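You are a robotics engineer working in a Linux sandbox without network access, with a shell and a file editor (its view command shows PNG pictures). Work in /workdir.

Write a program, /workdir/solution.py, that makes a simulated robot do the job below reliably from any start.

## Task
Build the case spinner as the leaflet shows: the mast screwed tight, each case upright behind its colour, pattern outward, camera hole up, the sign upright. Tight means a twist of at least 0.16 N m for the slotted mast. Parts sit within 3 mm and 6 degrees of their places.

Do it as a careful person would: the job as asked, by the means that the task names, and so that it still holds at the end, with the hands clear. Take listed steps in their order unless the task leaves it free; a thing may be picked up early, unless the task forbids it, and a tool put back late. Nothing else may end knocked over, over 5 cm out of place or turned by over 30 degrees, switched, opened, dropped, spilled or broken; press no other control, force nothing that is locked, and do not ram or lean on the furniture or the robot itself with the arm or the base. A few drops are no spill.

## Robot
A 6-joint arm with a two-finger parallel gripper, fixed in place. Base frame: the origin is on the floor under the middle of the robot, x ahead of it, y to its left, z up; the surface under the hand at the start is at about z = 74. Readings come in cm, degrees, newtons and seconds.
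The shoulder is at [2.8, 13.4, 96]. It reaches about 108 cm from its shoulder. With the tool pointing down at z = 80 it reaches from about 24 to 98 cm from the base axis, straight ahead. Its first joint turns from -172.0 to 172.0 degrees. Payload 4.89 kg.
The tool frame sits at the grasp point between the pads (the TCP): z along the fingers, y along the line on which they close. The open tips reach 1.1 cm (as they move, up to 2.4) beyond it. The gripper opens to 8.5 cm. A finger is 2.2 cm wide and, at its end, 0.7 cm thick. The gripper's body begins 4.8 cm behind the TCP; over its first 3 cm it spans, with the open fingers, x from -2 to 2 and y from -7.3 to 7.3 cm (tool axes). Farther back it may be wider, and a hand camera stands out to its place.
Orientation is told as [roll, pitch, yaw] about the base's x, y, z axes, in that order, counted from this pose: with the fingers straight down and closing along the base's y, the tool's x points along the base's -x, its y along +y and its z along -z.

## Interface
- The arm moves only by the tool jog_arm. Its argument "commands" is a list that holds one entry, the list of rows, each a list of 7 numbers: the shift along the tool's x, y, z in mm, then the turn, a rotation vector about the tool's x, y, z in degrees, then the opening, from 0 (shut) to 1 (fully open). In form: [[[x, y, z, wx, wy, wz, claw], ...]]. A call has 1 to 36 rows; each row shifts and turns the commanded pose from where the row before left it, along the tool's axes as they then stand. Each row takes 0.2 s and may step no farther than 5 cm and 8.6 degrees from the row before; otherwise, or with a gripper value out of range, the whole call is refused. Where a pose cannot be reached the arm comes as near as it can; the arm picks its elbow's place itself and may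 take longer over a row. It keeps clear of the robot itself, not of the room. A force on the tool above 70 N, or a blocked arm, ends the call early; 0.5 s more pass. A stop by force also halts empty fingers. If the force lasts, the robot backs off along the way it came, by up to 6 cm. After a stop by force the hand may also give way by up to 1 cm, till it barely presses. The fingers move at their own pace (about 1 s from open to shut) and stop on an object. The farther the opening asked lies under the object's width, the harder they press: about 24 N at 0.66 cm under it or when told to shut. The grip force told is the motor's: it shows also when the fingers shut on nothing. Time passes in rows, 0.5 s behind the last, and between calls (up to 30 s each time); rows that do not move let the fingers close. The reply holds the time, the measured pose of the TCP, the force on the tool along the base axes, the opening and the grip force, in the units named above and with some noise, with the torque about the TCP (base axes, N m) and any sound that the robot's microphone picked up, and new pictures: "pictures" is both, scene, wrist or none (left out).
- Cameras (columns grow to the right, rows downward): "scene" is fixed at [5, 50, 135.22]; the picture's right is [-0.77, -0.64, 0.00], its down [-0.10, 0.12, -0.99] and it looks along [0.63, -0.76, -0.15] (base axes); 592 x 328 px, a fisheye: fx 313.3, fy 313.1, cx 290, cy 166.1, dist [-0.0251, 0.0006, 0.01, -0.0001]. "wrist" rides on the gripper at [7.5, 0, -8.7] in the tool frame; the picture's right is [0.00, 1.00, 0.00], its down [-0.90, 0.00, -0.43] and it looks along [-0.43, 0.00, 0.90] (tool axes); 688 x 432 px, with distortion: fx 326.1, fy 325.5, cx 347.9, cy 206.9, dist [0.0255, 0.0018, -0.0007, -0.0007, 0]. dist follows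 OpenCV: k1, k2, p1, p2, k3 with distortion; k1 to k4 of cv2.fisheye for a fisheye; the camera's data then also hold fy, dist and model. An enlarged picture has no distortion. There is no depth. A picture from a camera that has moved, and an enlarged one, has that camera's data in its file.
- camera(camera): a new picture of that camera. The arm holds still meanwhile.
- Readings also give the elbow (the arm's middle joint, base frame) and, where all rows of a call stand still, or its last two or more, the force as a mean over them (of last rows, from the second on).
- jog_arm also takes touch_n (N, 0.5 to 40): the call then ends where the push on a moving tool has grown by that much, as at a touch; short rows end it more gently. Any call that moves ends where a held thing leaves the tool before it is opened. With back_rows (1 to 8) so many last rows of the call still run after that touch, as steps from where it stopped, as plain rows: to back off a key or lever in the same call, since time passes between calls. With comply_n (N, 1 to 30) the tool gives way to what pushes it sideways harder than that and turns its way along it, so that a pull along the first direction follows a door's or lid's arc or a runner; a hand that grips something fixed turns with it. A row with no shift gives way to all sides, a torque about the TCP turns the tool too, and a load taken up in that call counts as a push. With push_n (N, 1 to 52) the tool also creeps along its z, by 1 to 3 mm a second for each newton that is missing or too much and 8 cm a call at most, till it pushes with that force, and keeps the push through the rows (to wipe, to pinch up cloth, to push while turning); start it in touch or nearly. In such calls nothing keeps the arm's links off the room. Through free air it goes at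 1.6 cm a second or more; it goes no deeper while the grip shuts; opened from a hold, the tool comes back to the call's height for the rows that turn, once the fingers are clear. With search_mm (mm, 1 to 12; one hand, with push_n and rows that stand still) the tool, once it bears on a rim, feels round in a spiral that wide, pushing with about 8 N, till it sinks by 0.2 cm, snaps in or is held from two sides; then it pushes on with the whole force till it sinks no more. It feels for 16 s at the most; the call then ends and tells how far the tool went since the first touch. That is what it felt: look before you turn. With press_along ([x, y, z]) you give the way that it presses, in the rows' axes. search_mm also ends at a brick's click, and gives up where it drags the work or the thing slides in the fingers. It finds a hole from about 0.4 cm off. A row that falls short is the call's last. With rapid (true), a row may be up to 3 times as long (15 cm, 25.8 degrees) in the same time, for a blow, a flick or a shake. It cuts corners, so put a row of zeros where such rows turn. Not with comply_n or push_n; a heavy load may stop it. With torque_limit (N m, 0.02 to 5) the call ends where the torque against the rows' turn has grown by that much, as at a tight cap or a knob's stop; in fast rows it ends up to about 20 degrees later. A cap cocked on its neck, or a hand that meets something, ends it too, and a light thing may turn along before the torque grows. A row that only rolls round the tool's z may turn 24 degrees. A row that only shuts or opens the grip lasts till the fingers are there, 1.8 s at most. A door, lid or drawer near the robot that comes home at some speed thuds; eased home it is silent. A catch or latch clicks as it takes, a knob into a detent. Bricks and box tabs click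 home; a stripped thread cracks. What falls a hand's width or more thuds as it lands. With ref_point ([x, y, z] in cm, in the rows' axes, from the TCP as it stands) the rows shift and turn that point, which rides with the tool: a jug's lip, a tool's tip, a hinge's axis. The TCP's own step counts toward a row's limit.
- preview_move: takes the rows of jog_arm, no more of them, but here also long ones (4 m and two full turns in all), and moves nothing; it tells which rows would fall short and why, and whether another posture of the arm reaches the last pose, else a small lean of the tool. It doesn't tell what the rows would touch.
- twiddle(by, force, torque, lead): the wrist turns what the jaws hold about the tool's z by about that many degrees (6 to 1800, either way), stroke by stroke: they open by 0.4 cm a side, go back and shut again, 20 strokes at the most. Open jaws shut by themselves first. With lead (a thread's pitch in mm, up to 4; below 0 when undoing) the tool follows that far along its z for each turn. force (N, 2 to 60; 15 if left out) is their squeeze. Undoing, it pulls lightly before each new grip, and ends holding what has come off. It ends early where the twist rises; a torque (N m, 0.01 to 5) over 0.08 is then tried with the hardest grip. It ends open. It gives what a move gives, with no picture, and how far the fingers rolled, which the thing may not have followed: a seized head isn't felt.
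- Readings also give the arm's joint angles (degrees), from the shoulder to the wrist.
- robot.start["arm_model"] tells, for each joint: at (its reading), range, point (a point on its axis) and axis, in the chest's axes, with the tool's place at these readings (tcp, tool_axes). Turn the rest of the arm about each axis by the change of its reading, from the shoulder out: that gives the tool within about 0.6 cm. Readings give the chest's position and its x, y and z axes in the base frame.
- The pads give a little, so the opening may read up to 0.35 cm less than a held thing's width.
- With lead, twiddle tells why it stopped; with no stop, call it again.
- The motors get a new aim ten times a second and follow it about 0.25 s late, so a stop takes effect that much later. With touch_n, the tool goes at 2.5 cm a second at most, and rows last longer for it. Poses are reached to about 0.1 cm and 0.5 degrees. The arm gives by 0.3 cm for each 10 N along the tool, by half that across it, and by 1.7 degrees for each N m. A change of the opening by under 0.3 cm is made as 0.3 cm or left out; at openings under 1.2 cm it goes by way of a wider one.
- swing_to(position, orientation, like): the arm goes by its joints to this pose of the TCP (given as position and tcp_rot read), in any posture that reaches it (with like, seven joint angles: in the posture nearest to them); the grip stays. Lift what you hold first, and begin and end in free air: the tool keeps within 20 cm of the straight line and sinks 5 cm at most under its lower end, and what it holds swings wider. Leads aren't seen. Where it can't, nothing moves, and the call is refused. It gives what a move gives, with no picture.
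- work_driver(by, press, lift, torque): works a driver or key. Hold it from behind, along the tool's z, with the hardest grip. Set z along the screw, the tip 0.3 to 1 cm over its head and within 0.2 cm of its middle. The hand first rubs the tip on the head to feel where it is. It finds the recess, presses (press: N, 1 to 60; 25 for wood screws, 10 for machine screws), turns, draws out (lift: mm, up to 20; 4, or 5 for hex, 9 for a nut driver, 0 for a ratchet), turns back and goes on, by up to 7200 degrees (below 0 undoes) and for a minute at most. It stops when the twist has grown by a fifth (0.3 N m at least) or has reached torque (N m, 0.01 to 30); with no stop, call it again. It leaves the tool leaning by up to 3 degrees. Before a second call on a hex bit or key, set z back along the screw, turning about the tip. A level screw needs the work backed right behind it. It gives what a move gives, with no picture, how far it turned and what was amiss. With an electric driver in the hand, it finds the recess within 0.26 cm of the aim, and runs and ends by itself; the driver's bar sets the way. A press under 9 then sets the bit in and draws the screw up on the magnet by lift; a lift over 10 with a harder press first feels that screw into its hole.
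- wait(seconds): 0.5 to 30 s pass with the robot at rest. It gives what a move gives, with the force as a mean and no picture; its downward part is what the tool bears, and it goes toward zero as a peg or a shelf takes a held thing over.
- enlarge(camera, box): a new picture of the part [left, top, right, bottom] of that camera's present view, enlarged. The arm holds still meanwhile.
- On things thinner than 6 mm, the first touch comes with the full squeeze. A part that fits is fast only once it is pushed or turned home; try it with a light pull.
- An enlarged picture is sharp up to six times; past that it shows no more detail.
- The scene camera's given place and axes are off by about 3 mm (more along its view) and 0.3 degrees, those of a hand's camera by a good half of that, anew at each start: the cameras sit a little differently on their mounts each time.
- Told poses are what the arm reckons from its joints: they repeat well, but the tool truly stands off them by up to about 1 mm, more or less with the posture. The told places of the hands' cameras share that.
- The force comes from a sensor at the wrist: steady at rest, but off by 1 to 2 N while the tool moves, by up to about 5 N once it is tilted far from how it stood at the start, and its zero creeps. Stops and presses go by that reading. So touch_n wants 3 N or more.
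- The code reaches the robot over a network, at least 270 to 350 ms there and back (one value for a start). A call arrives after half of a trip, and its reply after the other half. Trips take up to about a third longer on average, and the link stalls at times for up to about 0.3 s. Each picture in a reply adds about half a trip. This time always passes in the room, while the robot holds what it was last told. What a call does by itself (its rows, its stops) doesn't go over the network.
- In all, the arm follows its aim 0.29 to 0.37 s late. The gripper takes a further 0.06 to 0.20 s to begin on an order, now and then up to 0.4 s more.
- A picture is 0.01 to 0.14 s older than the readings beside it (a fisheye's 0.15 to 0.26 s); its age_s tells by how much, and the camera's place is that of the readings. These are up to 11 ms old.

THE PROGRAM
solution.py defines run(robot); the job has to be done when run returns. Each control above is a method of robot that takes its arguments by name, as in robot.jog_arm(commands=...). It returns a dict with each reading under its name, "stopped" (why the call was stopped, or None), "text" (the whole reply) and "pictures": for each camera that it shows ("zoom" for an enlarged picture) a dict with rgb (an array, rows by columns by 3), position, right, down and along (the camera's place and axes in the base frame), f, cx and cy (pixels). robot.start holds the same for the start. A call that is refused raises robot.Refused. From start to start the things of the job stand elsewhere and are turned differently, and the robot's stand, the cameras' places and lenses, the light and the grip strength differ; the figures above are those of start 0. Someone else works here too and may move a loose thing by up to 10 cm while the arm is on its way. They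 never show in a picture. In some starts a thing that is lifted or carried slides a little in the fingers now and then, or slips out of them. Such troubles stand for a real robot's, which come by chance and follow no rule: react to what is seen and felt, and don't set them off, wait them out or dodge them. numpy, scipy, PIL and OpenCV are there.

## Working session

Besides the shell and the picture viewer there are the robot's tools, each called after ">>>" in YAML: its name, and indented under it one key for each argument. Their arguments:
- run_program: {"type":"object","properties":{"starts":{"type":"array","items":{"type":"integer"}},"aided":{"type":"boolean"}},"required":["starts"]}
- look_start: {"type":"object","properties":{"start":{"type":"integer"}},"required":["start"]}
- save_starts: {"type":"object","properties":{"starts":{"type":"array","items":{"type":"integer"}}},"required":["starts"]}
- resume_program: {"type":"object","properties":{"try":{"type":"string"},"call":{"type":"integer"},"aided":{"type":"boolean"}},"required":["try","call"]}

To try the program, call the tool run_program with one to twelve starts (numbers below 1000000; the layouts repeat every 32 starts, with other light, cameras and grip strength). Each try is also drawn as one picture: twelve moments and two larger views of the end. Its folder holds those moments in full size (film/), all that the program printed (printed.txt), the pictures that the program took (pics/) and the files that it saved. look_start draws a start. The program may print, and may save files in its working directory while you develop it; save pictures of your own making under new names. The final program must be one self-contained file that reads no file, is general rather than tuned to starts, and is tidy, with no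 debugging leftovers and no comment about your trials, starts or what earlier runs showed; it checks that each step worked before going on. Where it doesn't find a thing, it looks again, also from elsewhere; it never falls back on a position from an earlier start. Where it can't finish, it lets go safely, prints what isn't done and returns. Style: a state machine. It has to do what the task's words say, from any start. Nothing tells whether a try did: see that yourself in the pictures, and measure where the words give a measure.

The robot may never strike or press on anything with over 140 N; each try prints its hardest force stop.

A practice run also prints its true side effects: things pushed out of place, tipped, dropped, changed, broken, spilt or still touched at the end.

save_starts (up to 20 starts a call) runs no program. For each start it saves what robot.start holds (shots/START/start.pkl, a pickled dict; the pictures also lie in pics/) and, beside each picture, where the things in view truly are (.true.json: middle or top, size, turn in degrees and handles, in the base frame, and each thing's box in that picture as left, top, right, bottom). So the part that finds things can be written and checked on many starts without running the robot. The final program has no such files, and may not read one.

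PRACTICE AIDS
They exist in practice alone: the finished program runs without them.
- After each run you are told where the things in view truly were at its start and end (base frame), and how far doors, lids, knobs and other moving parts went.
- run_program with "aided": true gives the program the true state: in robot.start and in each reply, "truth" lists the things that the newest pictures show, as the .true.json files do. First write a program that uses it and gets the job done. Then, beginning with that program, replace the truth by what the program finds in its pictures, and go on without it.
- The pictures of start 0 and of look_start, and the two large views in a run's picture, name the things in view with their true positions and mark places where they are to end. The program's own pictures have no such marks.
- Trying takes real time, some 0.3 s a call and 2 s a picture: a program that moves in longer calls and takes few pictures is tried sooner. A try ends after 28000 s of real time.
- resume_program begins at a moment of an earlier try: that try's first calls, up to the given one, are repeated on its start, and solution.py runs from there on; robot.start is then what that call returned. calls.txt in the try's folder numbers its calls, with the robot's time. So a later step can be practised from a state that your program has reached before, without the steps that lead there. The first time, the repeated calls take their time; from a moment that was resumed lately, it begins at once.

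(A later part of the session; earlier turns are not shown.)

```bash
cd /workdir && cat src/40_sight.py
```

```text
# --------------------------------------------------------------------------
# Seeing
# --------------------------------------------------------------------------

# Hue range, and the chroma at which a pixel begins to count, both taken against the mat's colour.
HUES = {'blue': (80, 135, 0.2), 'green': (-168, -120, 0.17), 'orange': (-70, -16, 0.5), 'pink': (-5, 35, 0.26),
        'purple': (2, 56, 0.2), 'wood': (-58, -25, 0.22), 'yellow': (-85, -51, 0.33)}


def log_colours(rgb):
    """Red and blue against green, and the brightness, as logarithms."""
    levels = np.log(rgb + 4.0)
    return levels[..., 0] - levels[..., 1], levels[..., 2] - levels[..., 1], levels.max(-1)


def sample(image, pixels):
    pixels = pixels.astype(np.float32)
    return cv2.remap(image, pixels[..., 0], pixels[..., 1], cv2.INTER_LINEAR, borderMode=cv2.BORDER_CONSTANT)


def told_place(picture):
    axes = np.array([picture['right'], picture['down'], picture['along']]).T
    return pose(Rotation.from_matrix(axes).as_matrix(), picture['position'])


class Camera:
    """The hand camera: its told place on the tool, how far it truly sits off that, and the mat's colour in it."""

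    def __init__(self, picture, tool):
        self.mount = inverse(tool) @ told_place(picture)
        self.error = np.eye(4)
        self.tint = None

    def learn_tint(self, view):
        """Takes the commonest dull colour on the table in front of the robot for the mat's."""
        spots = np.mgrid[45:95, -30:50, TABLE_TOP:TABLE_TOP + 1].reshape(3, -1).T
        pixels = view.project(spots)
        red, blue, _ = log_colours(sample(view.rgb, pixels[None, view.shows(pixels)])[0])
        counts, reds, blues = np.histogram2d(red, blue, 30, [(-0.3, 0.1), (-0.3, 0.2)])
        i, j = np.unravel_index(cv2.blur(counts, (3, 3)).argmax(), counts.shape)
        alike = np.hypot(red - reds[i:i + 2].mean(), blue - blues[j:j + 2].mean()) < 0.04
        self.tint = np.median(red[alike]), np.median(blue[alike])

    def learn_mount(self, views):
        """Parts the told place on the tool from the steady offset between the arm's and the camera's readings."""
        terms = np.vstack([np.hstack([view.reading[:3, :3], np.eye(3)]) for view in views])
        offsets = np.hstack([(view.told - view.reading)[:3, 3] for view in views])
        turns = Rotation.from_matrix([view.reading[:3, :3].T @ view.told[:3, :3] for view in views])
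        self.mount = pose(turns.mean().as_matrix(), np.linalg.lstsq(terms, offsets, rcond=None)[0][:3])


class View:
    """One picture of the hand camera."""

    def __init__(self, picture, camera, reading, width):
        self.camera, self.reading, self.told = camera, reading, told_place(picture)
        self.rgb = cv2.GaussianBlur(picture['rgb'].astype(np.float32), (0, 0), 0.6)
        self.focal = np.array([picture['f'], picture.get('fy', picture['f'])])
        self.centre = np.array([picture['cx'], picture['cy']])
        self.bulge = picture.get('dist', np.zeros(4))[:4]
        self.maps = {}
        clear = np.zeros(self.rgb.shape[:2], np.uint8)
        clear[2:int(0.955 * len(clear)), 2:-2] = 1
        fingers = hand_balls(round(min(FULL_OPENING, width), 1))
        fingers = fingers[(fingers[:, 2] > -9) & (fingers[:, 0] < 3)]
        centres = carry(self.tool, fingers[:, :3])
        depths = carry(inverse(self.eye), centres)[:, 2]
        for pixel, depth, radius in zip(self.project(centres), depths, fingers[:, 3]):
            if depth > 2:
                cv2.circle(clear, tuple(map(int, pixel)), int(self.focal[0] * (radius + 0.27) / depth), 0, -1)
        self.clear = clear

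    @property
    def eye(self):
        return self.told @ self.camera.error

    @property
    def tool(self):
        return self.told @ inverse(self.camera.mount)

    def project(self, points):
        local = carry(inverse(self.eye), points)
        flat = np.clip(local[..., :2] / np.maximum(local[..., 2:], 1e-3), -4, 4)
        x, y = flat[..., 0], flat[..., 1]
        k1, k2, p1, p2 = self.bulge
        square = x * x + y * y
        gain = 1 + square * (k1 + k2 * square) + 2 * (p1 * y + p2 * x)
        return np.stack([x * gain + p2 * square, y * gain + p1 * square], -1) * self.focal + self.centre

    def shows(self, pixels):
        """Which pixels lie in the picture and are not covered by the fingers."""
        height, width = self.clear.shape
        return self.clear[np.clip(pixels[..., 1], 0, height - 1).astype(int),
                          np.clip(pixels[..., 0], 0, width - 1).astype(int)] > 0

    def paint(self, name):
        """How much each pixel looks like a paint, from 0 to 1."""
        if not self.maps:
            red, blue, light = log_colours(cv2.GaussianBlur(self.rgb, (0, 0), 0.6))
            red, blue = red - self.camera.tint[0], blue - self.camera.tint[1]
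            chroma = np.hypot(red, blue)
            on_mat = light[(chroma < 0.03) & (self.clear > 0)]
            light = light - (np.percentile(on_mat, 60) if len(on_mat) > 2000 else np.percentile(light, 55))
            self.maps = {'hue': np.degrees(np.arctan2(blue, red)), 'chroma': chroma, 'light': light,
                         'grey': 0.77 * red + 0.64 * blue, 'warm': 0.64 * red - 0.77 * blue}
        if name not in self.maps:
            self.maps[name] = self.likeness(name, *(self.maps[key] for key in ('hue', 'chroma', 'light', 'grey', 'warm')))
        return self.maps[name]

    @staticmethod
    def likeness(name, hue, chroma, light, grey, warm):
        if name in HUES:
            low, high, least = HUES[name]
            return ramp(hue, low - 4, low + 4) * ramp(-hue, -high - 4, -high + 4) * ramp(chroma, least, least + 0.15)
        dull = ramp(-chroma, -0.32, -0.22)
        if name == 'mat':
            return ramp(-chroma, -0.08, -0.04) * ramp(light, -1.2, -0.8)
        if name == 'white':
            return dull * ramp(light, -0.05, 0.25) * np.maximum(ramp(chroma, 0.03, 0.07), ramp(light, 0.25, 0.35))
        if name == 'paper':
            return dull * ramp(chroma, 0.05, 0.09) * ramp(light, -1.1, -0.8)
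        if name == 'gleam':
            return dull * ramp(grey, 0.02, 0.08)
        if name == 'metal':
            return dull * np.maximum(ramp(np.abs(light), 0.12, 0.35), ramp(chroma, 0.03, 0.07))
        neutral = ramp(grey, 0.04, 0.09) * ramp(-np.abs(warm), -0.14, -0.07) * ramp(-light, -0.2, 0.05)
        return dull * np.maximum(neutral, ramp(-light, 0.9, 1.3))


def first_hits(things, eye, rays):
    """For each ray: how far it goes, and the paint that it meets."""
    depths, paints = np.full(len(rays), np.inf), np.full(len(rays), None)

    def passing(centre, radius, directions):
        return centre @ centre - np.maximum(directions @ centre, 0) ** 2 < radius ** 2

    for thing in things:
        if not passing(thing.middle - eye, thing.kind.radius, rays).any():
            continue
        local_eye, local_rays = carry(inverse(thing.pose), eye), rays @ thing.pose[:3, :3]
        for solid in thing.kind.looks(thing.pose):
            near = np.flatnonzero(passing(solid.centre - local_eye, solid.radius, local_rays))
            if len(near):
                entries = solid.entry(local_eye, local_rays[near])
                is_first = entries < depths[near]
                depths[near[is_first]], paints[near[is_first]] = entries[is_first], solid.paint
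    return depths, paints


def outline(thing, view, others):
    """Points on the visible outlines of a thing's painted solids, with outward normals in the picture and paints."""
    eye = view.eye
    points, tangents, paints = [], [], []
    for solid in thing.kind.looks(thing.pose):
        corners = carry(thing.pose, solid.points)
        if solid.paint is None or ((corners - eye[:3, 3]) @ eye[:3, 2]).min() < 2:
            continue
        local = carry(inverse(eye), corners)
        flat = local[:, :2] / local[:, 2:] * view.focal
        loop = cv2.convexHull(flat.astype(np.float32), returnPoints=False)[:, 0]
        after = np.roll(loop, -1)
        lengths = np.linalg.norm(flat[after] - flat[loop], axis=1)
        ends = np.cumsum(lengths)
        marks = np.arange(1.0, ends[-1], max(3.0, ends[-1] / 110))
        side = np.searchsorted(ends, marks)
        steps = (corners[after] - corners[loop])[side]
        points.append(corners[after][side] - steps * ((ends[side] - marks) / lengths[side])[:, None])
        tangents.append(unit(steps))
        paints += [solid.paint] * len(marks)
    if not paints:
        return np.zeros((0, 3)), np.zeros((0, 2)), np.array([], object)
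    points, tangents, paints = np.vstack(points), np.vstack(tangents), np.array(paints, object)
    pixels = view.project(points)
    along = unit(view.project(points + 0.02 * tangents) - pixels)
    normals = np.stack([along[:, 1], -along[:, 0]], -1)
    keep = view.shows(pixels + 3 * normals) & view.shows(pixels - 3 * normals)
    points, tangents, normals, paints = points[keep], tangents[keep], normals[keep], paints[keep]
    reach = np.linalg.norm(points - eye[:3, 3], axis=1)
    rays = (points - eye[:3, 3]) / reach[:, None]
    outward = unit(np.cross(tangents, rays)) / view.focal[0]
    depths, met = first_hits([thing, *others], eye[:3, 3], unit(np.vstack([rays + k * outward for k in (-1.0, 0.3, 2.5)])))
    (inner, _, outer), (inner_paint, near_paint, outer_paint) = np.split(depths, 3), np.split(met, 3)
    keep = ((inner_paint == paints) & (inner > reach - 2 * thing.kind.radius)
            & (near_paint != paints) & (outer_paint != paints) & (outer > reach - 0.5))
    return points[keep], normals[keep], paints[keep]


def find_edges(view, pixels, normals, paints, radius):
    """Along each normal: the offset of the likeliest border of the paint, and how clear it is from 0 to 1."""
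    offsets = np.arange(-radius - 3, radius + 4)
    lines = pixels[:, None] + offsets[None, :, None] * normals[:, None]
    aside = normals[:, None, ::-1] * (1, -1)
    colours = sum(sample(view.rgb, lines + step * aside) for step in (-1, 0, 1)) / 3
    likeness = np.zeros(lines.shape[:2])
    for paint in set(paints):
        likeness[paints == paint] = sample(view.paint(paint), lines[paints == paint])
    colours[paints == 'gleam'] = 100 + 60 * likeness[paints == 'gleam', :, None]
    slope = np.linalg.norm(colours[:, 4:-2] - colours[:, 2:-4], axis=-1)
    contrast = slope / (colours[:, 3:-3].mean(-1) + 25)
    inside = np.maximum(likeness[:, 1:-5], likeness[:, 2:-4])
    outside = np.minimum(likeness[:, 5:-1], likeness[:, 6:])
    border = np.where((paints == 'metal')[:, None], 0.25 + 0.5 * inside, (0.2 + 0.8 * inside) * (1 - 0.9 * outside))
    clarity = ramp(contrast, 0.03, 0.16) * border
    clarity[:, 1:-1] *= (slope[:, 1:-1] >= slope[:, :-2]) & (slope[:, 1:-1] >= slope[:, 2:])
    clarity[:, [0, -1]] = 0
    clarity *= view.shows(lines[:, 3:-3])
    appeal = clarity * np.sqrt(np.minimum(contrast, 0.6)) * np.exp(-0.7 * (offsets[3:-3] / radius) ** 2)
    rows, best = np.arange(len(pixels)), np.clip(appeal.argmax(1), 1, 2 * radius - 1)
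    before, peak, after = (slope[rows, best + step] for step in (-1, 0, 1))
    return best - radius + np.clip(0.5 * (after - before) / (2 * peak - before - after + 1e-6), -0.5, 0.5), clarity[rows, best]


class Match:
    """The outline of a thing in one view, paired with the edges found near it."""

    def __init__(self, thing, view, others, reach):
        self.thing, self.view = thing, view
        points, self.normals, paints = outline(thing, view, others)
        self.points = carry(inverse(thing.pose), points)
        self.scale = view.focal[0] / max(5.0, math.dist(thing.middle, view.eye[:3, 3]))
        self.play = 0.17 * self.scale * (paints == 'gleam')     # a gleam's width varies
        self.radius = int(np.clip(reach * self.scale, 3, 30) + self.play.max(initial=0))
        self.edges, self.clarity = view.project(points), np.zeros(len(points))
        if len(points):
            offsets, self.clarity = find_edges(view, self.edges, self.normals, paints, self.radius)
            self.edges = self.edges + offsets[:, None] * self.normals

    def misses(self):
        return ((self.edges - self.view.project(carry(self.thing.pose, self.points))) * self.normals).sum(1)

    def hits(self):
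        return ramp(self.clarity, 0.12, 0.35) * ramp(self.play - np.abs(self.misses()), -1.4 - 0.05 * self.scale, -0.7)

    def equations(self, slack):
        """Weighted misses, and how they change as the thing and as the camera is shifted and turned."""
        eye, points, misses = self.view.eye, carry(self.thing.pose, self.points), self.misses()
        local = carry(inverse(eye), points)
        pull = np.c_[self.normals, -(self.normals * local[:, :2]).sum(1) / local[:, 2]] * self.view.focal[0] / local[:, 2:]
        in_room = pull @ eye[:3, :3].T
        by_thing = np.c_[in_room, np.radians(np.cross(points - self.thing.middle, in_room))]
        by_camera = -np.c_[pull, np.radians(np.cross(local, pull))]
        leeway = max(0.8, slack * self.radius) + 2 * self.play
        weights = np.sqrt(self.clarity * min(1.0, 40 / len(points))) / (1 + (misses / leeway) ** 2) / (1 + self.play)
        return misses * weights, by_thing * weights[:, None], by_camera * weights[:, None]


def stiffness_of(thing, spread, frame):
    """How firmly a thing's middle is tied to its pose, if that may be off by a spread of shifts and turns in a frame."""
    frame = shift(*thing.middle) if frame is None else frame
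    into_frame = np.kron(np.eye(2), frame[:3, :3].T)
    into_frame[:3, 3:] = frame[:3, :3].T @ np.radians(np.cross(np.eye(3), frame[:3, 3] - thing.middle)).T
    stiffness = into_frame.T @ np.diag(1 / np.square(spread)) @ into_frame
    if thing.kind.period == 0:
        stiffness[3:, 3:] += 1e4 * np.outer(thing.pose[:3, 2], thing.pose[:3, 2])
    return stiffness


def adjust(things, views, others, spread, frame=None, reaches=(1.2, 0.6, 0.3, 0.15), camera=None):
    """Moves things, and a camera if one is given, until their outlines lie on the edges in the views."""
    stiffness = [stiffness_of(thing, spread, frame) for thing in things]
    if camera:
        stiffness.append(np.diag(1 / np.square([0.2, 0.2, 0.4, 0.25, 0.25, 0.25])))
    prior = block_diag(*stiffness)
    moved, matches = np.zeros(len(prior)), []
    for reach in reaches:
        matches = [Match(thing, view, [other for other in others if other is not thing], reach)
                   for thing in things for view in views]
        matches = [match for match in matches if len(match.points) >= 4]
        for slack in (1.0, 0.5, 0.25):
            normal, right = prior.copy(), -prior @ moved
            for match in matches:
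                misses, by_thing, by_camera = match.equations(slack)
                terms, first = np.zeros((len(misses), len(prior))), 6 * things.index(match.thing)
                terms[:, first:first + 6] = by_thing
                if camera:
                    terms[:, -6:] = by_camera
                normal += terms.T @ terms
                right += terms.T @ misses
            step = np.linalg.solve(normal, right)
            moved += step
            for thing, six in zip(things, step.reshape(-1, 6)):
                thing.pose = shift(*thing.middle) @ screw(six) @ shift(*-thing.middle) @ thing.pose
            if camera:
                camera.error = camera.error @ screw(step[-6:])
    return matches


class Fit:
    """A thing fitted to views, and how well they bear it out: as a whole, and with its four sides counting alike."""

    def __init__(self, thing, views, others, spread, **options):
        self.thing = Thing(thing.kind, thing.pose)
        matches = adjust([self.thing], views, [other for other in others if other is not thing], spread, **options)
        self.pose = self.thing.pose
        hits = np.hstack([[], *(match.hits() for match in matches)])
        sides = np.hstack([[], *(np.arctan2(*match.normals.T) for match in matches)])
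        sides = np.round(sides / (math.pi / 2)) % 4
        self.count = len(hits)
        self.support = hits.sum() / (self.count + 8)
        self.all_round = np.mean([(hits[sides == side].sum() + 1) / ((sides == side).sum() + 2) for side in range(4)])


class Marks:
    """The edges along a flat part as the camera sees it edge-on between the fingers; they tell how it has slid since."""

    def __init__(self, kind, grip, view):
        angles = np.radians(np.arange(-15, 75, 0.12))
        eye, rays = (grip @ view.camera.mount)[:3, 3], np.c_[-np.sin(angles), 0 * angles, np.cos(angles)] @ grip[:3, :3].T
        depths = first_hits([Thing(kind, np.eye(4))], eye, rays)[0]
        self.points = eye + depths[np.isfinite(depths), None] * rays[np.isfinite(depths)]
        self.weights = sample(self.edges(view), view.project(carry(view.tool @ inverse(grip), self.points))[None])[0]
        self.weights -= self.weights.mean()

    @staticmethod
    def edges(view):
        band = cv2.blur(view.rgb, (5, 1))
        slope = np.linalg.norm(np.gradient(band, axis=0), axis=-1)
        edges = ramp(2 * slope / (band.mean(-1) + 25), 0.04, 0.2).astype(np.float32)
        edges[int(0.955 * len(edges)):] = 0
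        return edges

    def scores(self, poses, view):
        points = self.points @ poses[:, :3, :3].transpose(0, 2, 1) + poses[:, None, :3, 3]
        return sample(self.edges(view), view.project(points)) @ self.weights / (self.weights @ self.weights + 1)

    def slid_pose(self, grip, view):
        """The part's pose if it has slid down or swung about the tool's y axis; otherwise None."""
        down = unit(view.tool[2, :3] * (-1, 0, -1))
        moves = np.array(list(itertools.product(np.arange(-0.5, 3, 0.05), np.arange(-12, 12.1, 0.5))))
        poses = np.array([view.tool @ shift(*drop * down) @ turn(y=swing) @ inverse(grip) for drop, swing in moves])
        scores = self.scores(poses, view)
        is_firm = (np.abs(moves) < (0.12, 1.2)).all(1)
        return poses[scores.argmax()] if scores.max() > scores[is_firm].max() + 0.2 else None


class Hull:
    """How well the views agree that a paint fills the space over an area of the table."""
    PITCH = 0.5

    def __init__(self, views, low, high, floor, screens):
        self.views, self.layers = views, {}
        self.open = [view.clear.astype(np.float32) for view in views]
        for (view, mask), thing in itertools.product(zip(views, self.open), screens):
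            for solid in thing.kind.solids:
                corners = carry(thing.pose, solid.points)
                if carry(inverse(view.eye), corners)[:, 2].min() > 2:
                    cv2.fillConvexPoly(mask, cv2.convexHull(view.project(corners).round().astype(np.int32)), 0)
        x, y = np.mgrid[low[0]:high[0]:self.PITCH, low[1]:high[1]:self.PITCH]
        self.ground = np.stack([x, y, floor(x, y)], -1)

    def layer(self, paint, height):
        key = paint, round(height, 1)
        if key not in self.layers:
            total, count = 0.0, 0.0
            for view, mask in zip(self.views, self.open):
                pixels = view.project(self.ground + height * UP)
                shown = sample(mask, pixels)
                total, count = total + shown * sample(view.paint(paint), pixels), count + shown
            self.layers[key] = ((total / np.maximum(count, 1)) ** 2).astype(np.float32)
        return self.layers[key]

    def scores(self, kind, placed):
        """For each spot: how well the part, placed over it like this, fills the hull and ends where that ends."""
        painted = [solid for solid in kind.looks(placed) if solid.paint]
        heights = carry(placed, np.vstack([solid.points for solid in painted]))[:, 2]
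        low, high = heights.min(), heights.max()
        levels = [high - 0.1] if high - low < 1.3 else np.linspace(low + 0.4, high - 0.15, min(5, 2 + int((high - low) / 3)))
        size = math.ceil((kind.radius + 1.5) / self.PITCH)
        x, y = np.mgrid[-size:size + 1, -size:size + 1] * self.PITCH
        total, count = 0.0, 0
        for level in levels:
            spots = carry(inverse(placed), np.stack([x, y, 0 * x + level], -1))
            paints = np.full(x.shape, None)
            for solid in painted:
                paints[(spots @ solid.planes[:, :3].T + solid.planes[:, 3]).max(-1) < 0.18] = solid.paint
            for paint in set(paints.flat) - {None}:
                inside = (paints == paint).astype(np.uint8)
                rim = cv2.dilate(inside, np.ones((7, 7), np.uint8)) - cv2.dilate(inside, np.ones((3, 3), np.uint8))
                weight = 0.3 if paint == 'metal' else 1.0
                template = weight * (inside / inside.sum() - 0.8 * rim / rim.sum())
                total = total + cv2.filter2D(self.layer(paint, level), -1, template, borderType=cv2.BORDER_CONSTANT)
                count += weight
        return total / count

    def guesses(self, kind, rest, most):
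        """The likeliest poses of a part that rests in a given way."""
        found = []
        for yaw in np.arange(0, max(kind.period, 1) if rest == 'upright' else 360, min(15.0, 90 / kind.radius)):
            scores = self.scores(kind, turn(z=yaw) @ kind.rests[rest])
            is_peak = (scores >= cv2.dilate(scores, np.ones((9, 9), np.uint8))) & (scores > 0.15)
            found += [(score, yaw, spot) for score, spot in zip(scores[is_peak], self.ground[is_peak])]
        kept = []
        for score, yaw, spot in sorted(found, key=lambda guess: -guess[0]):
            if len(kept) < most and not any(abs(wrap(yaw - y)) < 50 and math.dist(spot, s) < 3.5 for y, s in kept):
                kept.append((yaw, spot))
        return [shift(*spot) @ turn(z=yaw) @ kind.rests[rest] for yaw, spot in kept]


def slot_heading(view, top):
    """The direction of the slot across the mast's top: along it the brightness changes least."""
    along, across = np.mgrid[-1:1:81j, -0.9:0.9:91j]
    spots, light = np.stack([along, across, 0 * along], -1), np.log(view.rgb.mean(-1) + 10)
    headings = np.arange(0, 180, 0.25)
    profiles = [sample(light, view.project(carry(top @ turn(z=angle), spots))).mean(0) for angle in headings]
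    strengths = np.square(np.diff(profiles)).sum(1)
    best = headings[strengths.argmax()]
    offsets = wrap(2 * (headings - best)) / 2
    weights = np.maximum(strengths - 0.7 * strengths.max(), 0) * (np.abs(offsets) < 20)
    if strengths.max() < 3 * np.median(strengths):
        raise Trouble("the mast's slot cannot be made out")
    return best + weights @ offsets / weights.sum()
```

```bash
cd /workdir && cat src/50_world.py dev/trace.py dev/snap.py dev/truth.py devbuild.sh tmp/rv.py tmp/st.py
```

```text
# --------------------------------------------------------------------------
# What is known of the table
# --------------------------------------------------------------------------

# How far a pose may be off, in shift and turn:
GUESSED = (1.5, 1.5, 0.6, 5.0, 5.0, 15.0)
LEVEL = (1.0, 1.0, 0.02, 0.1, 0.1, 10.0)        # standing flat on what is under it
IN_A_RACK = (1.0, 1.0, 0.02, 4.0, 0.1, 10.0)    # along its own axes
SEATED = (0.3, 0.3, 0.5, 3.0, 3.0, 3.0)
BUILT_IN = (0.15, 0.15, 0.02, 0.2, 0.2, 1.5)
ON_THE_POST = (0.3, 0.3, 0.02, 0.1, 0.1, 10.0)
AT_HAND = (0.3, 0.3, 0.03, 0.2, 0.2, 1.5)       # just seen from near by
GRIPPED = (0.15, 0.06, 0.04, 1.5, 0.5, 1.0)     # along the tool's axes
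SLID = (0.8, 0.06, 0.8, 1.0, 8.0, 1.0)
WELL_SEEN = 0.5


class World:
    """The things that were found, and the means to find them."""

    def __init__(self, things=()):
        self.things = list(things)

    def every(self, kind):
        return [thing for thing in self.things if thing.kind is kind and not thing.is_lost]

    def the(self, kind):
        if not self.every(kind):
            raise Trouble(f'the {kind.name} is not in sight')
        return self.every(kind)[0]

    def loose(self, kind):
        return [thing for thing in self.every(kind) if thing.base is None]

    def missing(self):
        return [kind for kind, count in NEEDED.items() if len(self.every(kind)) < count]

    def move(self, thing, where):
        """Gives a thing a new pose; what is built in on it goes along."""
        for rider in self.things:
            if rider.base is thing:
                self.move(rider, where @ inverse(thing.pose) @ rider.pose)
        thing.pose = where

    def floor(self, x, y, below=math.inf):
        """The height of what a thing would rest on, of the flat things that begin below some height."""
        height = np.full(np.shape(x), TABLE_TOP)
        for kind, top in ((MAT, MAT_THICKNESS), (FOOT, FOOT_TOP), (DISC, DISC_PLATE)):
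            for thing in [thing for thing in self.every(kind) if thing.pose[2, 3] < below]:
                local = carry(inverse(thing.pose), np.stack([x, y, 0 * x + thing.pose[2, 3]], -1))
                local[..., 2] = kind.solids[0].centre[2]
                height = np.where(kind.solids[0].distance(local) < 0, np.maximum(height, thing.pose[2, 3] + top), height)
        return height

    def grounded(self, thing, spared):
        """The same thing as it would lie flat on what is under it."""
        flat = thing.levelled(thing.middle)
        lowest = carry(flat.pose, flat.kind.corners)[:, 2].min()
        under = World([other for other in self.things if other is not spared])
        return Thing(thing.kind, shift(z=under.floor(*flat.middle[:2], lowest + 0.6) - lowest) @ flat.pose)

    def rack_for(self, thing):
        """The rack that an upright case or sign must be standing in, unless that is known already."""
        place = carry(thing.pose, UP) - UP
        if (thing.kind.rack is None or thing.rest != 'upright' or place[2] > TABLE_TOP + 2
                or any(math.dist(rack.pose[:3, 3], place) < 4 for rack in self.every(thing.kind.rack))):
            return []
        return [Thing(thing.kind.rack, shift(*place) @ turn(z=heading(thing.pose[:3, 0])))]

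    def fit(self, thing, views, spread, spared=None, **options):
        others = [other for other in self.things if not other.is_lost and other is not spared and other.kind is not MAT]
        return Fit(thing, views, others + self.rack_for(thing), spread, **options)

    def follow(self, thing, views, spread, **options):
        """Brings a thing's pose up to date; tells whether the views show it near where it was."""
        fit = self.fit(thing, views, spread, **options)
        if fit.support >= WELL_SEEN:
            self.move(thing, fit.pose)
        return fit.support >= WELL_SEEN

    def follow_spinner(self, views):
        """Brings the foot, with all that is built on it, and the disc's turn up to date; tells whether they are seen."""
        foot = self.the(FOOT)
        top = next((disc for disc in self.every(DISC) if disc.base), foot)
        fit = self.fit(top, views, ON_THE_POST, reaches=(0.8, 0.4, 0.2, 0.12))
        if fit.support < WELL_SEEN + 0.15:
            hull = Hull(views, top.middle - 14, top.middle + 14, lambda x, y: 0 * x + top.pose[2, 3], [])
            fits = [self.fit(Thing(top.kind, guess), views, ON_THE_POST, top) for guess in hull.guesses(top.kind, 'upright', 2)]
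            fit = max([fit] + [other for other in fits if other.support > fit.support + 0.1], key=lambda fit: fit.support)
        if fit.support >= WELL_SEEN:
            self.move(foot, shift(*(fit.pose - top.pose)[:2, 3]) @ foot.pose)
            self.move(top, top.pose @ turn(z=heading((inverse(top.pose) @ fit.pose)[:3, 0])))
        return fit.support >= WELL_SEEN

    def settle(self, thing, views, spared=None, **options):
        """Fits a guess to views; one that all but rests flat on what is under it is taken to do so."""
        spared = spared or thing
        fit = self.fit(thing, views, GUESSED, spared, **options)
        flat = self.grounded(fit.thing, spared)
        is_in_rack = thing.kind.rack and flat.rest == 'upright' and flat.pose[2, 3] < TABLE_TOP + 1
        if gap(flat.pose, fit.pose)[1] > 25 or math.dist(flat.middle, fit.thing.middle) > (2.2 if is_in_rack else 1.2):
            return fit
        if is_in_rack:
            level = self.fit(flat, views, IN_A_RACK, spared, frame=flat.pose, reaches=(1.2, 0.8, 0.4, 0.2))
        elif thing.kind.rack and flat.rest == 'upright':
            return fit
        else:
            level = self.fit(flat, views, LEVEL, spared, reaches=(0.8, 0.4, 0.2))
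        return level if level.support > fit.support - (0.2 if thing.kind is MAST else 0.13) else fit

    def recognise(self, thing, views):
        """Fits a thing anew; a holder looks much the same when it is turned over, so it is tried each way round."""
        guesses = thing.flips() if thing.kind is HOLDER else [thing]
        return max((self.settle(guess, views, thing) for guess in guesses), key=lambda fit: fit.support)

    def is_taken(self, thing):
        """Tells whether another part is known to be in this one's place."""
        body = carry(thing.pose, thing.kind.body)
        return any((other.distance(body) < 0.05).mean() > (0.12 if other.kind is thing.kind else 0.45)
                   for kind in NEEDED for other in self.every(kind) if math.dist(other.middle, thing.middle) < 20)

    def search(self, kind, views, low, high, least=WELL_SEEN):
        """Adds the things of a kind that are missing and that the views show over an area."""
        wanted = NEEDED.get(kind, 1) - len(self.every(kind))
        screens = [thing for thing in self.things if thing.kind not in (MAT, FOOT, DISC) and not thing.is_lost]
        hull = Hull(views, low, high, self.floor, screens)
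        fits = []
        for rest in kind.rests:
            guesses = hull.guesses(kind, rest, 3 + (3 if rest == 'upright' else 1) * wanted)
            fits += [self.settle(Thing(kind, guess), views, reaches=(1.5, 0.8, 0.4, 0.2)) for guess in guesses]
            if wanted == 1 and any(fit.support > 0.8 and not self.is_taken(fit.thing) for fit in fits):
                break
        for _ in range(wanted):
            fits = [fit for fit in fits if fit.support > least - 0.15 and not self.is_taken(fit.thing)]
            fits = [self.settle(fit.thing, views, reaches=(0.5, 0.2)) for fit in fits]
            best = max(fits, key=lambda fit: fit.support, default=None)
            if best is None or best.support < least:
                break
            fits.remove(best)
            self.add(self.right_way_round(best.thing, views) if kind.rack is CASE_RACK else self.recognise(best.thing, views).thing)

    def right_way_round(self, case, views):
        """Of the poses of a case that have the same outline, the one with the camera hole where it is seen."""
        def cover(thing):
            pixels = [(view, view.project(carry(thing.pose, CAMERA_HOLE))) for view in views]
            paints = [sample(view.paint(thing.kind.solids[0].paint), at[None])[0][view.shows(at)] for view, at in pixels]
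            return np.hstack([1.0, *paints]).mean()

        return self.settle(min(case.flips(), key=cover), views, reaches=(0.5, 0.2)).thing

    def add(self, thing):
        lost = [other for other in self.things if other.kind is thing.kind and other.is_lost]
        if lost:
            self.things.remove(min(lost, key=lambda other: math.dist(other.middle, thing.middle)))
        self.things += [thing] + self.rack_for(thing)

    def search_table(self, kinds, views):
        """Searches the mat and the table round it; twice, since a part that is found explains what it hides."""
        middle = self.the(MAT).middle[:2]
        for kind in kinds * 2:
            if kind in self.missing():
                self.search(kind, views, middle - (27, 56), middle + (19.5, 56))

    def find_peg(self, views):
        """Adds the peg that the mast stands on or has fallen from."""
        for mast in self.every(MAST):
            if mast.rest == 'upright':
                self.things.append(Thing(MAST_PEG, mast.pose))
            else:
                self.search(MAST_PEG, views, mast.middle[:2] - 9, mast.middle[:2] + 9)

    def is_gone(self, thing, views):
        """Tells whether views should show a thing plainly and do not."""
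        views = [view for view in views if math.dist(thing.middle, view.eye[:3, 3]) < 50
                 and view.shows(view.project(carry(thing.pose, thing.kind.corners))).mean() > 0.8]
        fit = self.fit(thing, views, SEATED, reaches=(0.5, 0.25))
        return fit.count > 30 and fit.support < 0.25

    def check_loose_things(self, views):
        for thing in [thing for kind in NEEDED if kind is not FOOT for thing in self.loose(kind)]:
            thing.is_lost = self.is_gone(thing, views)

np.set_printoptions(suppress=True, linewidth=220, precision=2)
DEV = dict(calls=0, truth=[], snaps=[], job=None, indent='')
def log(*a):
    with open('log.txt', 'a') as f: builtins.print(*a, file=f)
def print(*a):
    log('>>', *a)
    if not str(a[0]).startswith('Done'): builtins.print(*[str(x)[:160] for x in a])
def dump(tag, **more):
    DEV['snaps'].append(dict(tag=tag, call=DEV['calls'], **more, **snapshot(DEV['job'])))
    with open('snaps.pkl', 'ab') as f: pickle.dump(DEV['snaps'].pop(), f)
KNOWN = ('joints allow', 'joints allow a turn', 'fingers rolled', 'taken', 'time', 'position', 'tcp_rot', 'wrist_', 'width', 'grasp_force', 'joint angles', 'elbow', 'chest', 'mean force', 'stop', 'strokes', 'picture', 'wrist', 'truth')
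class Proxy:
    def __init__(s, robot): s.robot, s.start, s.Refused = robot, robot.start, robot.Refused
    def __getattr__(s, name):
        def f(**k):
            r = getattr(s.robot, name)(**k); DEV['calls'] += 1
            if r.get('truth') and r.get('pictures'): DEV['truth'] = r['truth']
            if r.get('stopped') or name not in ('jog_arm', 'camera', 'enlarge') or 'touch_n' in k or 'push_n' in k:
                log(f"    [{DEV['calls']}] {name} t={r['time']:.0f} p={r['position']} F={r['wrist_force']} w={r['width']}", (r.get('stopped') or '').replace('the force on the tool changed by as much as was asked', 'TOUCH').split('; the commanded')[0][:200],
                    [l for l in r['text'].split('\n') if l.strip() and not l.strip().startswith(KNOWN)] or '')
            elif any(l.strip() and not l.strip().startswith(KNOWN) for l in r['text'].split('\n')): log(f"    [{DEV['calls']}]", [l[:200] for l in r['text'].split('\n') if l.strip() and not l.strip().startswith(KNOWN)])
            return r
        return f
def terr(thing):
    t = nearest_truth(thing, DEV['truth'])
    if not t or thing.kind is MAT: return ''
    ref = [x for x in DEV['truth'] if x['name'] == 'spinner foot']
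    dy = '' if thing.kind.period == 0 else ' dyaw %.1f' % wrap(heading(thing.pose[:3, 0]) - t['yaw'] - (90 if thing.kind is DISC else 0))
    return f"err {thing.middle - t['centre']}{dy} tilt {angle_between(thing.pose[:3, 2], UP):.1f}/{t['tilt']}"
def _wrap_state(name):
    inner = getattr(Job, name)
    def f(job):
        log(f"{name.upper()} call={DEV['calls']} t={job.arm.reading['time']:.0f} cpu={_time.process_time():.0f}")
        dump(name)
        try: r = inner(job)
        except (Trouble, job.robot.Refused): raise
        except Exception: log(traceback.format_exc()); raise
        if name == 'choose' and r is State.REACH:
            p = job.plan; tool = p.thing.pose @ p.grasp.tool
            log(f"  plan {job.step.name if job.step else 'DETOUR ' + p.thing.kind.name} cost={p.cost:.1f} from {p.thing.middle} {p.thing.rest} att={job.arm.kinematics.attitude(tool)} to att={job.arm.kinematics.attitude(p.goal @ p.grasp.tool)} tcp={p.grasp.tool[:3, 3]} w={p.grasp.width} open={p.grasp.opening:.1f}")
        if name == 'take': log(f'  width {job.arm.width}')
        if name in ('survey', 'search'):
            log('  missing', [k.name for k in job.world.missing()], 'cam', job.camera.error[:3, 3], rotation_vector(job.camera.error[:3, :3]))
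        return r
    setattr(Job, name, f)
for _s in State:
    if _s is not State.END: _wrap_state(_s.value)
_look = Job.look
def look(job, *a, **k):
    v = _look(job, *a, **k); dump('look'); return v
Job.look = look
_closer = Job.look_closer
def look_closer(job, *a):
    v = _closer(job, *a); dump('look'); return v
Job.look_closer = look_closer
_fit = World.fit
NAMES = {id(v): k for k, v in globals().items() if isinstance(v, tuple) and len(v) == 6 and k.isupper()}
def fit(world, thing, views, spread, *a, **o):
    import sys
    f = _fit(world, thing, views, spread, *a, **o); caller = sys._getframe(1).f_code.co_name
    if caller in ('follow', 'follow_spinner', 'reach', 'locate') or (caller == 'is_gone' and f.count > 30 and f.support < 0.45):
        fr = o.get('frame', thing.pose); d = inverse(fr) @ f.pose @ inverse(thing.pose) @ fr
        log(f"  fit[{DEV['calls']}] {thing.kind.name} {NAMES.get(id(spread))} {'SITS ' * (caller == 'locate')}{'GONE? ' * (caller == 'is_gone')}s={f.support:.2f} n={f.count} d={d[:3, 3]} r={rotation_vector(d[:3, :3]).round(1)} {terr(f.thing)}")
    if 'frame' in o and caller != 'locate': DEV.setdefault('grips', []).append(f)
    return f
World.fit = fit
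_grip = Job.measure_grip
def measure_grip(job, view):
    DEV['grips'] = []; p = job.plan; nominal = Thing(p.thing.kind, view.tool @ inverse(p.grasp.tool)); before = p.grasp.tool
    try: _grip(job, view)
    finally:
        firm = DEV['grips'][0]; slid = max(DEV['grips'][1:] or [firm], key=lambda f: f.all_round)
        if job.marks: slid = copy.copy(firm); slid.pose, slid.all_round = DEV['mark']
        rel = lambda f: (lambda d: f"{f.all_round:.2f} d={d[:3, 3]} r={rotation_vector(d[:3, :3]).round(1)}")(inverse(view.tool) @ f.pose @ inverse(nominal.pose) @ view.tool)
        t = nearest_truth(nominal, DEV['truth'])
        tr = '' if not t else f"true {(t['centre'] - nominal.middle) @ view.tool[:3, :3]} tilt {t['tilt']}"
        log(f"  grip[{DEV['calls']}] w={job.arm.width} firm {rel(firm)} | {'SLID' if p.grasp.tool is not before else 'slid'} {rel(slid)} | {tr}")
Job.measure_grip = measure_grip
_scores = Marks.scores
def scores(m, poses, view):
    r = _scores(m, poses, view); DEV['mark'] = poses[r.argmax()], r.max(); return r
Marks.scores = scores
_height = Job.height
def height(job):
    r = _height(job)
    if DEV.get('h') != DEV['calls']: log(f'  height {r:.2f} off={(job.plan.thing.pose - job.plan.goal)[:2, 3]}')
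    DEV['h'] = DEV['calls']; return r
Job.height = height
_slot = slot_heading
def slot_heading(views, top):
    r = _slot(views, top); cv2.imwrite('slot.png', views.rgb[..., ::-1]); t = [x for x in DEV['truth'] if x['name'] == 'slotted mast']
    log(f"  slot {wrap(2 * (r + heading(top[:3, 0]))) / 2:.1f} true {t and t[0]['yaw']}"); return r
_take = Job.take
def take(job):
    log('  at pick:', terr(job.plan.thing)); return _take(job)
Job.take = take
RESUME = None
def run(robot):
    job = DEV['job'] = Job(Proxy(robot))
    if RESUME:
        import base64
        s = pickle.loads(base64.b64decode(RESUME)); restore(job, s); DEV['calls'] = s['call']
        job.survey = lambda: State(s['tag'])
    job.run()
    log(f"END t={job.arm.reading['time']:.0f} cpu={_time.process_time():.0f} setbacks={job.setbacks}")

import pickle, builtins, time as _time, traceback
KINDS = dict(mat=MAT, foot=FOOT, ring=RING, collar=COLLAR, disc=DISC, mast=MAST, holder=HOLDER, peg=MAST_PEG, crack=CASE_RACK, srack=SIGN_RACK, sign=SIGN, **CASES)
def kind_key(k): return [n for n in KINDS if KINDS[n] is k][0]
def snapshot(job):
    T = job.world.things
    ix = lambda t: T.index(t) if t in T else None
    p = job.plan
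    return dict(things=[(kind_key(t.kind), t.pose.copy(), ix(t.base), t.is_lost) for t in T], parts=[ix(s.part) for s in job.steps],
                cam=(job.camera.mount, job.camera.error, job.camera.tint), carrying=job.is_carrying, way_out=job.way_out, step=job.steps.index(job.step) if job.step else None,
                plan=None if p is None or ix(p.thing) is None else (ix(p.thing), dict(vars(p.grasp)), p.goal, p.rise, p.cost),
                arm=(job.arm.aim, job.arm.offset, job.arm.opening), told=job.arm.told, width=job.arm.width, time=job.arm.reading['time'])
def restore(job, s):
    T = job.world.things; T[:] = [Thing(KINDS[k], p) for k, p, _, _ in s['things']]
    for t, (_, _, b, lost) in zip(T, s['things']): t.base, t.is_lost = (None if b is None else T[b]), lost
    for st, i in zip(job.steps, s['parts']): st.part = None if i is None else T[i]
    job.camera.mount, job.camera.error, job.camera.tint = s['cam']
    job.is_carrying, job.way_out, job.step = s['carrying'], s['way_out'], None if s['step'] is None else job.steps[s['step']]
    if s['plan']:
        g = Grasp.__new__(Grasp); vars(g).update(s['plan'][1]); job.plan = Plan(T[s['plan'][0]], g, *s['plan'][2:])
    job.arm.aim, job.arm.offset, job.arm.opening = s['arm']

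def truth_thing(t):
    """Thing from a truth record (dev only)"""
    n, c, yaw, tilt = t['name'], np.array(t['centre'], float), t.get('yaw', 0), t.get('tilt', 0)
    if n == 'spinner foot': return Thing(FOOT, shift(c[0], c[1], 74.8))
    if n == 'spinner work mat': return Thing(MAT, shift(c[0], c[1], 74.0))
    kind = {'wide bearing ring': RING, 'small collar': COLLAR, 'spinner disc': DISC, 'slotted mast': MAST, 'case holder': HOLDER, 'shop sign': SIGN}.get(n)
    if n.endswith(' case'):
        kind = CASES[n.split()[0]]; R = turn(z=yaw) @ turn(x=tilt - 90)
    elif kind is None: return None
    elif kind is DISC: R = turn(z=yaw + 90)
    else: R = turn(z=yaw)
    return Thing(kind, shift(*c) @ R @ shift(*-kind.centre)) if (tilt < 3 or n.endswith(' case')) else None

TRUE_NAMES = {'ring': 'wide bearing ring', 'collar': 'small collar', 'disc': 'spinner disc', 'mast': 'slotted mast', 'holder': 'case holder', 'sign': 'shop sign', 'foot': 'spinner foot', 'mat': 'spinner work mat', 'blue case': 'blue dragon case', 'pink case': 'pink dotted case', 'green case': 'green star case', 'orange case': 'orange flower case'}
def nearest_truth(thing, truth):
    c = [t for t in truth if t['name'] == TRUE_NAMES.get(thing.kind.name)]
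    return min(c, key=lambda t: math.dist(t['centre'], thing.middle)) if c else None
#!/bin/sh
cd /workdir && python build.py dev/truth.py dev/snap.py dev/trace.py "$@"
exec(open('/workdir/tmp/common.py').read()); exec(open('/workdir/dev/snap.py').read())
import json,os,functools
class Rb:
    class Refused(Exception): pass
    start=pickle.load(open('/workdir/shots/0/start.pkl','rb'))
@functools.cache
def snaps(run):
    out=[]
    with open(f'/workdir/runs/{run}/snaps.pkl','rb') as f:
        while True:
            try: out.append(pickle.load(f))
            except EOFError: return out
def picture(run,call):
    P=sorted((p for p in glob.glob(f'/workdir/runs/{run}/pics/*.png') if '/000_' not in p),key=lambda p:int(os.path.basename(p).split('_')[0]))
    L=[s['call'] for s in snaps(run) if s['tag']=='look']
    p=P[L.index(call)-len(L)]
    d=json.load(open(p[:-4]+'.json')); d['rgb']=cv2.imread(p)[...,::-1]
    return d
def job_at(run,call,tag='look'):
    s=[s for s in snaps(run) if s['call']==call and s['tag']==tag][0]
    job=Job(Rb()); restore(job,s); return job,s
def at(run,call):
    job,s=job_at(run,call)
    v=View(picture(run,call),job.camera,s['told'],s['width'])
    if job.is_carrying: job.plan.thing.pose=v.tool@inverse(job.plan.grasp.tool)
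    return job,v
def looks(run,tag):
    """calls of looks made in a state"""
    out=[]; cur=None
    for s in snaps(run):
        if s['tag']!='look': cur=s['tag']
        elif cur==tag: out.append(s['call'])
    return out
if __name__=='__main__':
    sc=int(sys.argv[1]); ims=[]
    for a in sys.argv[2:]:
        run,call=a.split(':'); raw=call.endswith('r'); job,v=at(run,int(call.rstrip('r')))
        T=[t for t in job.world.things if not t.is_lost]
        im=draw(v,[] if raw else T,T,sc=sc); cv2.putText(im,a,(5,20),0,0.6,(0,255,255),2); ims.append(im)
    sheet(ims,2 if sc==1 else 1)
import sys,re,glob
"""st.py RUNPREFIX [all]: one line per step that was not plain"""
sq=lambda s: re.sub(r'\[ ','[',re.sub(' +',' ',s)).replace(' ]',']').replace('0.','.')
for d in sorted(glob.glob(f'/workdir/runs/{sys.argv[1]}*')):
    print('==',d.split('/')[-1]); cur=''; odd=False; last=''
    def flush():
        if cur and (odd or len(sys.argv)>2): print(cur)
    for l in open(d+'/log.txt'):
        l=l.rstrip()
        if l.startswith('  plan'):
            flush(); odd='DETOUR' in l; nh=0
            cur=re.sub(r'the | on the post| behind| in its holder| in the slot','',l[7:l.index(' cost')])+' c'+re.search(r'cost=(\S+)',l)[1]+(' W' if 'w=0.3' in l else '')
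        elif l.startswith('TAKE'): cur+=' @'+re.search(r'call=(\d+)',l)[1]
        elif l.startswith('  grip'):
            t=re.search(r'true (\[.*?\]) tilt (\S+)',l); big=t and max(abs(float(x)) for x in t[1][1:-1].split())>0.3
            if 'SLID' in l or big: odd=True; cur+=f" g{l[7:l.index(']')]}:"+sq(l.split('|')[1] if 'SLID' in l else '')+('true'+sq(t[1])+t[2] if t else '')
        elif l.startswith('  height'): cur+=' h'+l.split()[1]; nh+=1; odd|=nh>1
        elif 'SITS' in l:
            m=re.search(r'SITS (s=\S+) n=\d+ d=(\[.*?\]) r=(\[.*?\])',l); cur+=' '+sq(' '.join(m.groups())); odd|=float(m[1][2:])<.6
        elif 'GONE?' in l: cur+=' gone?'+l[6:l.index('SEATED')]+re.search(r's=\S+',l)[0]; odd=True
        elif l.startswith('  slot'): cur+=l[1:]
        elif 'Trouble' in l or 'No longer' in l:
            if l!=last: cur+=' !!'+l.split('state ')[-1][:60]
            last=l; odd=True
        elif l.startswith('    [') and 'heard' in l: cur+=' {'+l[5:l.index(']')]+re.search(r"heard([^']*)",l)[1]+'}'; odd=True
        elif l.startswith('END') or 'Traceback' in l or 'Error' in l: flush(); cur=''; print(l)
    flush()
```

>>> save_starts:
  starts: [130,155,137,149]

```text
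shots/130: start.pkl, pics/000_scene.true.json, pics/000_wrist.true.json
shots/155: start.pkl, pics/000_scene.true.json, pics/000_wrist.true.json
shots/137: start.pkl, pics/000_scene.true.json, pics/000_wrist.true.json
shots/149: start.pkl, pics/000_scene.true.json, pics/000_wrist.true.json
```

```bash
cd /workdir && cp -r src tmp/src_017 && cat tmp/common.py | head -40 && ls runs | tail -12 && python tmp/st.py 017 all | grep holder | grep -o ' h[-0-9.]*[0-9]' | tr -d '\n'; echo; python tmp/st.py 016 all | grep holder | grep -o ' h[-0-9.]*[0-9]' | tr -d '\n'; echo; grep -n "call=" runs/017_start137/log.txt | tail -42 | cut -c1-40 | tr '\n' ';'
```

```text
import glob, pickle, numpy as np, cv2, sys, time
SRC=''.join(open(p).read() for p in sorted(glob.glob('/workdir/src/*.py')))
exec(compile(SRC,'src','exec'))
exec(open('/workdir/dev/truth.py').read())
STARTS=[33,35,43,45,46,54,61]
def load(s): return pickle.load(open(f'/workdir/runs/011_start{s}/data.pkl','rb'))
np.set_printoptions(suppress=True,linewidth=220,precision=2)
def views_of(D):
    S=D['shots']; cam=Camera(S['over']['pic'],S['over']['tool'])
    V={n:View(s['pic'],cam,s['tool'],s['width']) for n,s in S.items() if n!='up'}
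    cam.learn_tint(V['over']); cam.learn_mount(list(V.values()))
    return cam,V
def draw(view,things,others=None,reach=0.3,sc=2):
    im=cv2.resize(np.clip(view.rgb,0,255).astype(np.uint8)[...,::-1],None,fx=sc,fy=sc,interpolation=cv2.INTER_CUBIC)
    edge=cv2.morphologyEx(cv2.resize(view.clear,None,fx=sc,fy=sc),cv2.MORPH_GRADIENT,np.ones((2,2)))>0; im[edge]=(255,255,0)
    for t in things:
        m=Match(t,view,[o for o in (others or things) if o is not t],reach)
        if not len(m.points): continue
        for p,h in zip(view.project(carry(t.pose,m.points)),m.hits()):
            cv2.circle(im,tuple(np.round((p+.5)*sc-.5).astype(int).tolist()),1,(0,255,0) if h>.5 else (0,0,255),-1)
    return np.ascontiguousarray(im[::-1,::-1])
NOM=pose(np.array([[0,1,0],[-np.cos(np.radians(25.49)),0,-np.sin(np.radians(25.49))],[-np.sin(np.radians(25.49)),0,np.cos(np.radians(25.49))]]).T,(7.5,0,-8.7))
def zoom_view(path,tint,width=8.5):
    r=pickle.load(open(path,'rb')); p=list(r['pictures'].values())[-1]; T=told_place(p)@inverse(NOM)
    cam=Camera(p,T); cam.tint=tint; return View(p,cam,T,width),r.get('truth')
def racks(things):
    out=[]
    for t in things:
        if t.kind in CASES.values() or t.kind is SIGN:
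            out.append(Thing(SIGN_RACK if t.kind is SIGN else CASE_RACK, shift(*t.pose[:2,3],74.8)@turn(z=heading(t.pose[:3,0]))))
    return out
def wire(im,view,thing,sc,col=(255,0,255)):
    im=np.ascontiguousarray(im[::-1,::-1])
    for so in thing.kind.solids:
        P=(view.project(carry(thing.pose,so.points))+.5)*sc-.5
        cv2.polylines(im,[cv2.convexHull(P.astype(np.float32)).round().astype(np.int32)],True,col,1)
    return np.ascontiguousarray(im[::-1,::-1])
def calibrated(st):
    D=load(st); cam,V=views_of(D)
    G=[t for t in map(truth_thing,D['truth']) if t]; R=racks(G)
015_start125
015_start98
015_start99
016_start112
017_start130
017_start131
017_start137
017_start149
017_start154
017_start155
017_start156
017_start157
 h-0.16 h-0.10 h0.01 h0.01 h-0.10 h-0.09 h-0.04 h-0.25 h-0.08 h-0.11 h-0.09 h-0.01 h0.03 h-0.07 h0.36 h0.11 h-0.09 h-0.03 h-0.00 h-0.09 h-0.01 h0.03 h0.02 h0.04 h-0.09 h-0.01 h-0.05 h-0.01 h-0.11 h0.05 h0.02 h0.08 h-0.13 h0.08 h0.03 h-0.05 h-0.00 h-0.13 h0.08 h-0.08 h-0.03 h-0.13 h-0.02 h-0.07 h-0.01 h-0.11 h-0.04 h0.06 h0.05 h-0.05

500:REVIEW call=554 t=1309 cpu=100;502:CHOOSE call=561 t=1323 cpu=101;504:REACH call=561 t=1323 cpu=101;506:RECOVER call=565 t=1332 cpu=101;507:CHOOSE call=565 t=1332 cpu=101;508:SEARCH call=565 t=1332 cpu=101;510:CHOOSE call=571 t=1342 cpu=102;511:REVIEW call=571 t=1342 cpu=102;513:CHOOSE call=577 t=1356 cpu=103;515:RECOVER call=577 t=1356 cpu=103;516:CHOOSE call=577 t=1356 cpu=103;517:SEARCH call=577 t=1356 cpu=103;519:CHOOSE call=583 t=1367 cpu=105;520:REVIEW call=583 t=1367 cpu=105;522:CHOOSE call=589 t=1381 cpu=105;524:RECOVER call=589 t=1381 cpu=105;525:CHOOSE call=589 t=1381 cpu=105;526:SEARCH call=589 t=1381 cpu=105;528:CHOOSE call=595 t=1392 cpu=107;529:REVIEW call=595 t=1392 cpu=107;531:CHOOSE call=601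 t=1405 cpu=107;533:RECOVER call=601 t=1405 cpu=107;534:CHOOSE call=601 t=1405 cpu=107;535:SEARCH call=601 t=1405 cpu=107;537:CHOOSE call=607 t=1416 cpu=109;538:REVIEW call=607 t=1416 cpu=109;540:CHOOSE call=613 t=1430 cpu=109;542:RECOVER call=613 t=1430 cpu=109;543:CHOOSE call=613 t=1430 cpu=109;544:SEARCH call=613 t=1430 cpu=109;546:CHOOSE call=619 t=1441 cpu=111;547:REVIEW call=619 t=1441 cpu=111;549:CHOOSE call=625 t=1454 cpu=111;551:RECOVER call=625 t=1454 cpu=111;552:CHOOSE call=625 t=1454 cpu=111;553:SEARCH call=625 t=1454 cpu=111;555:CHOOSE call=631 t=1466 cpu=113;556:REVIEW call=631 t=1466 cpu=113;558:CHOOSE call=637 t=1479 cpu=113;560:RECOVER call=637 t=1479 cpu=113;561:CHOOSE call=637 t=1479 cpu=113;562:GIVE_UP call=637 t=1479 cpu=113;Traceback (most recent call last):
  File "/workdir/tmp/st.py", line 8, in <module>
    for l in open(d+'/log.txt'):
             ~~~~^^^^^^^^^^^^^^
FileNotFoundError: [Errno 2] No such file or directory: '/workdir/runs/016_start112/log.txt'
```

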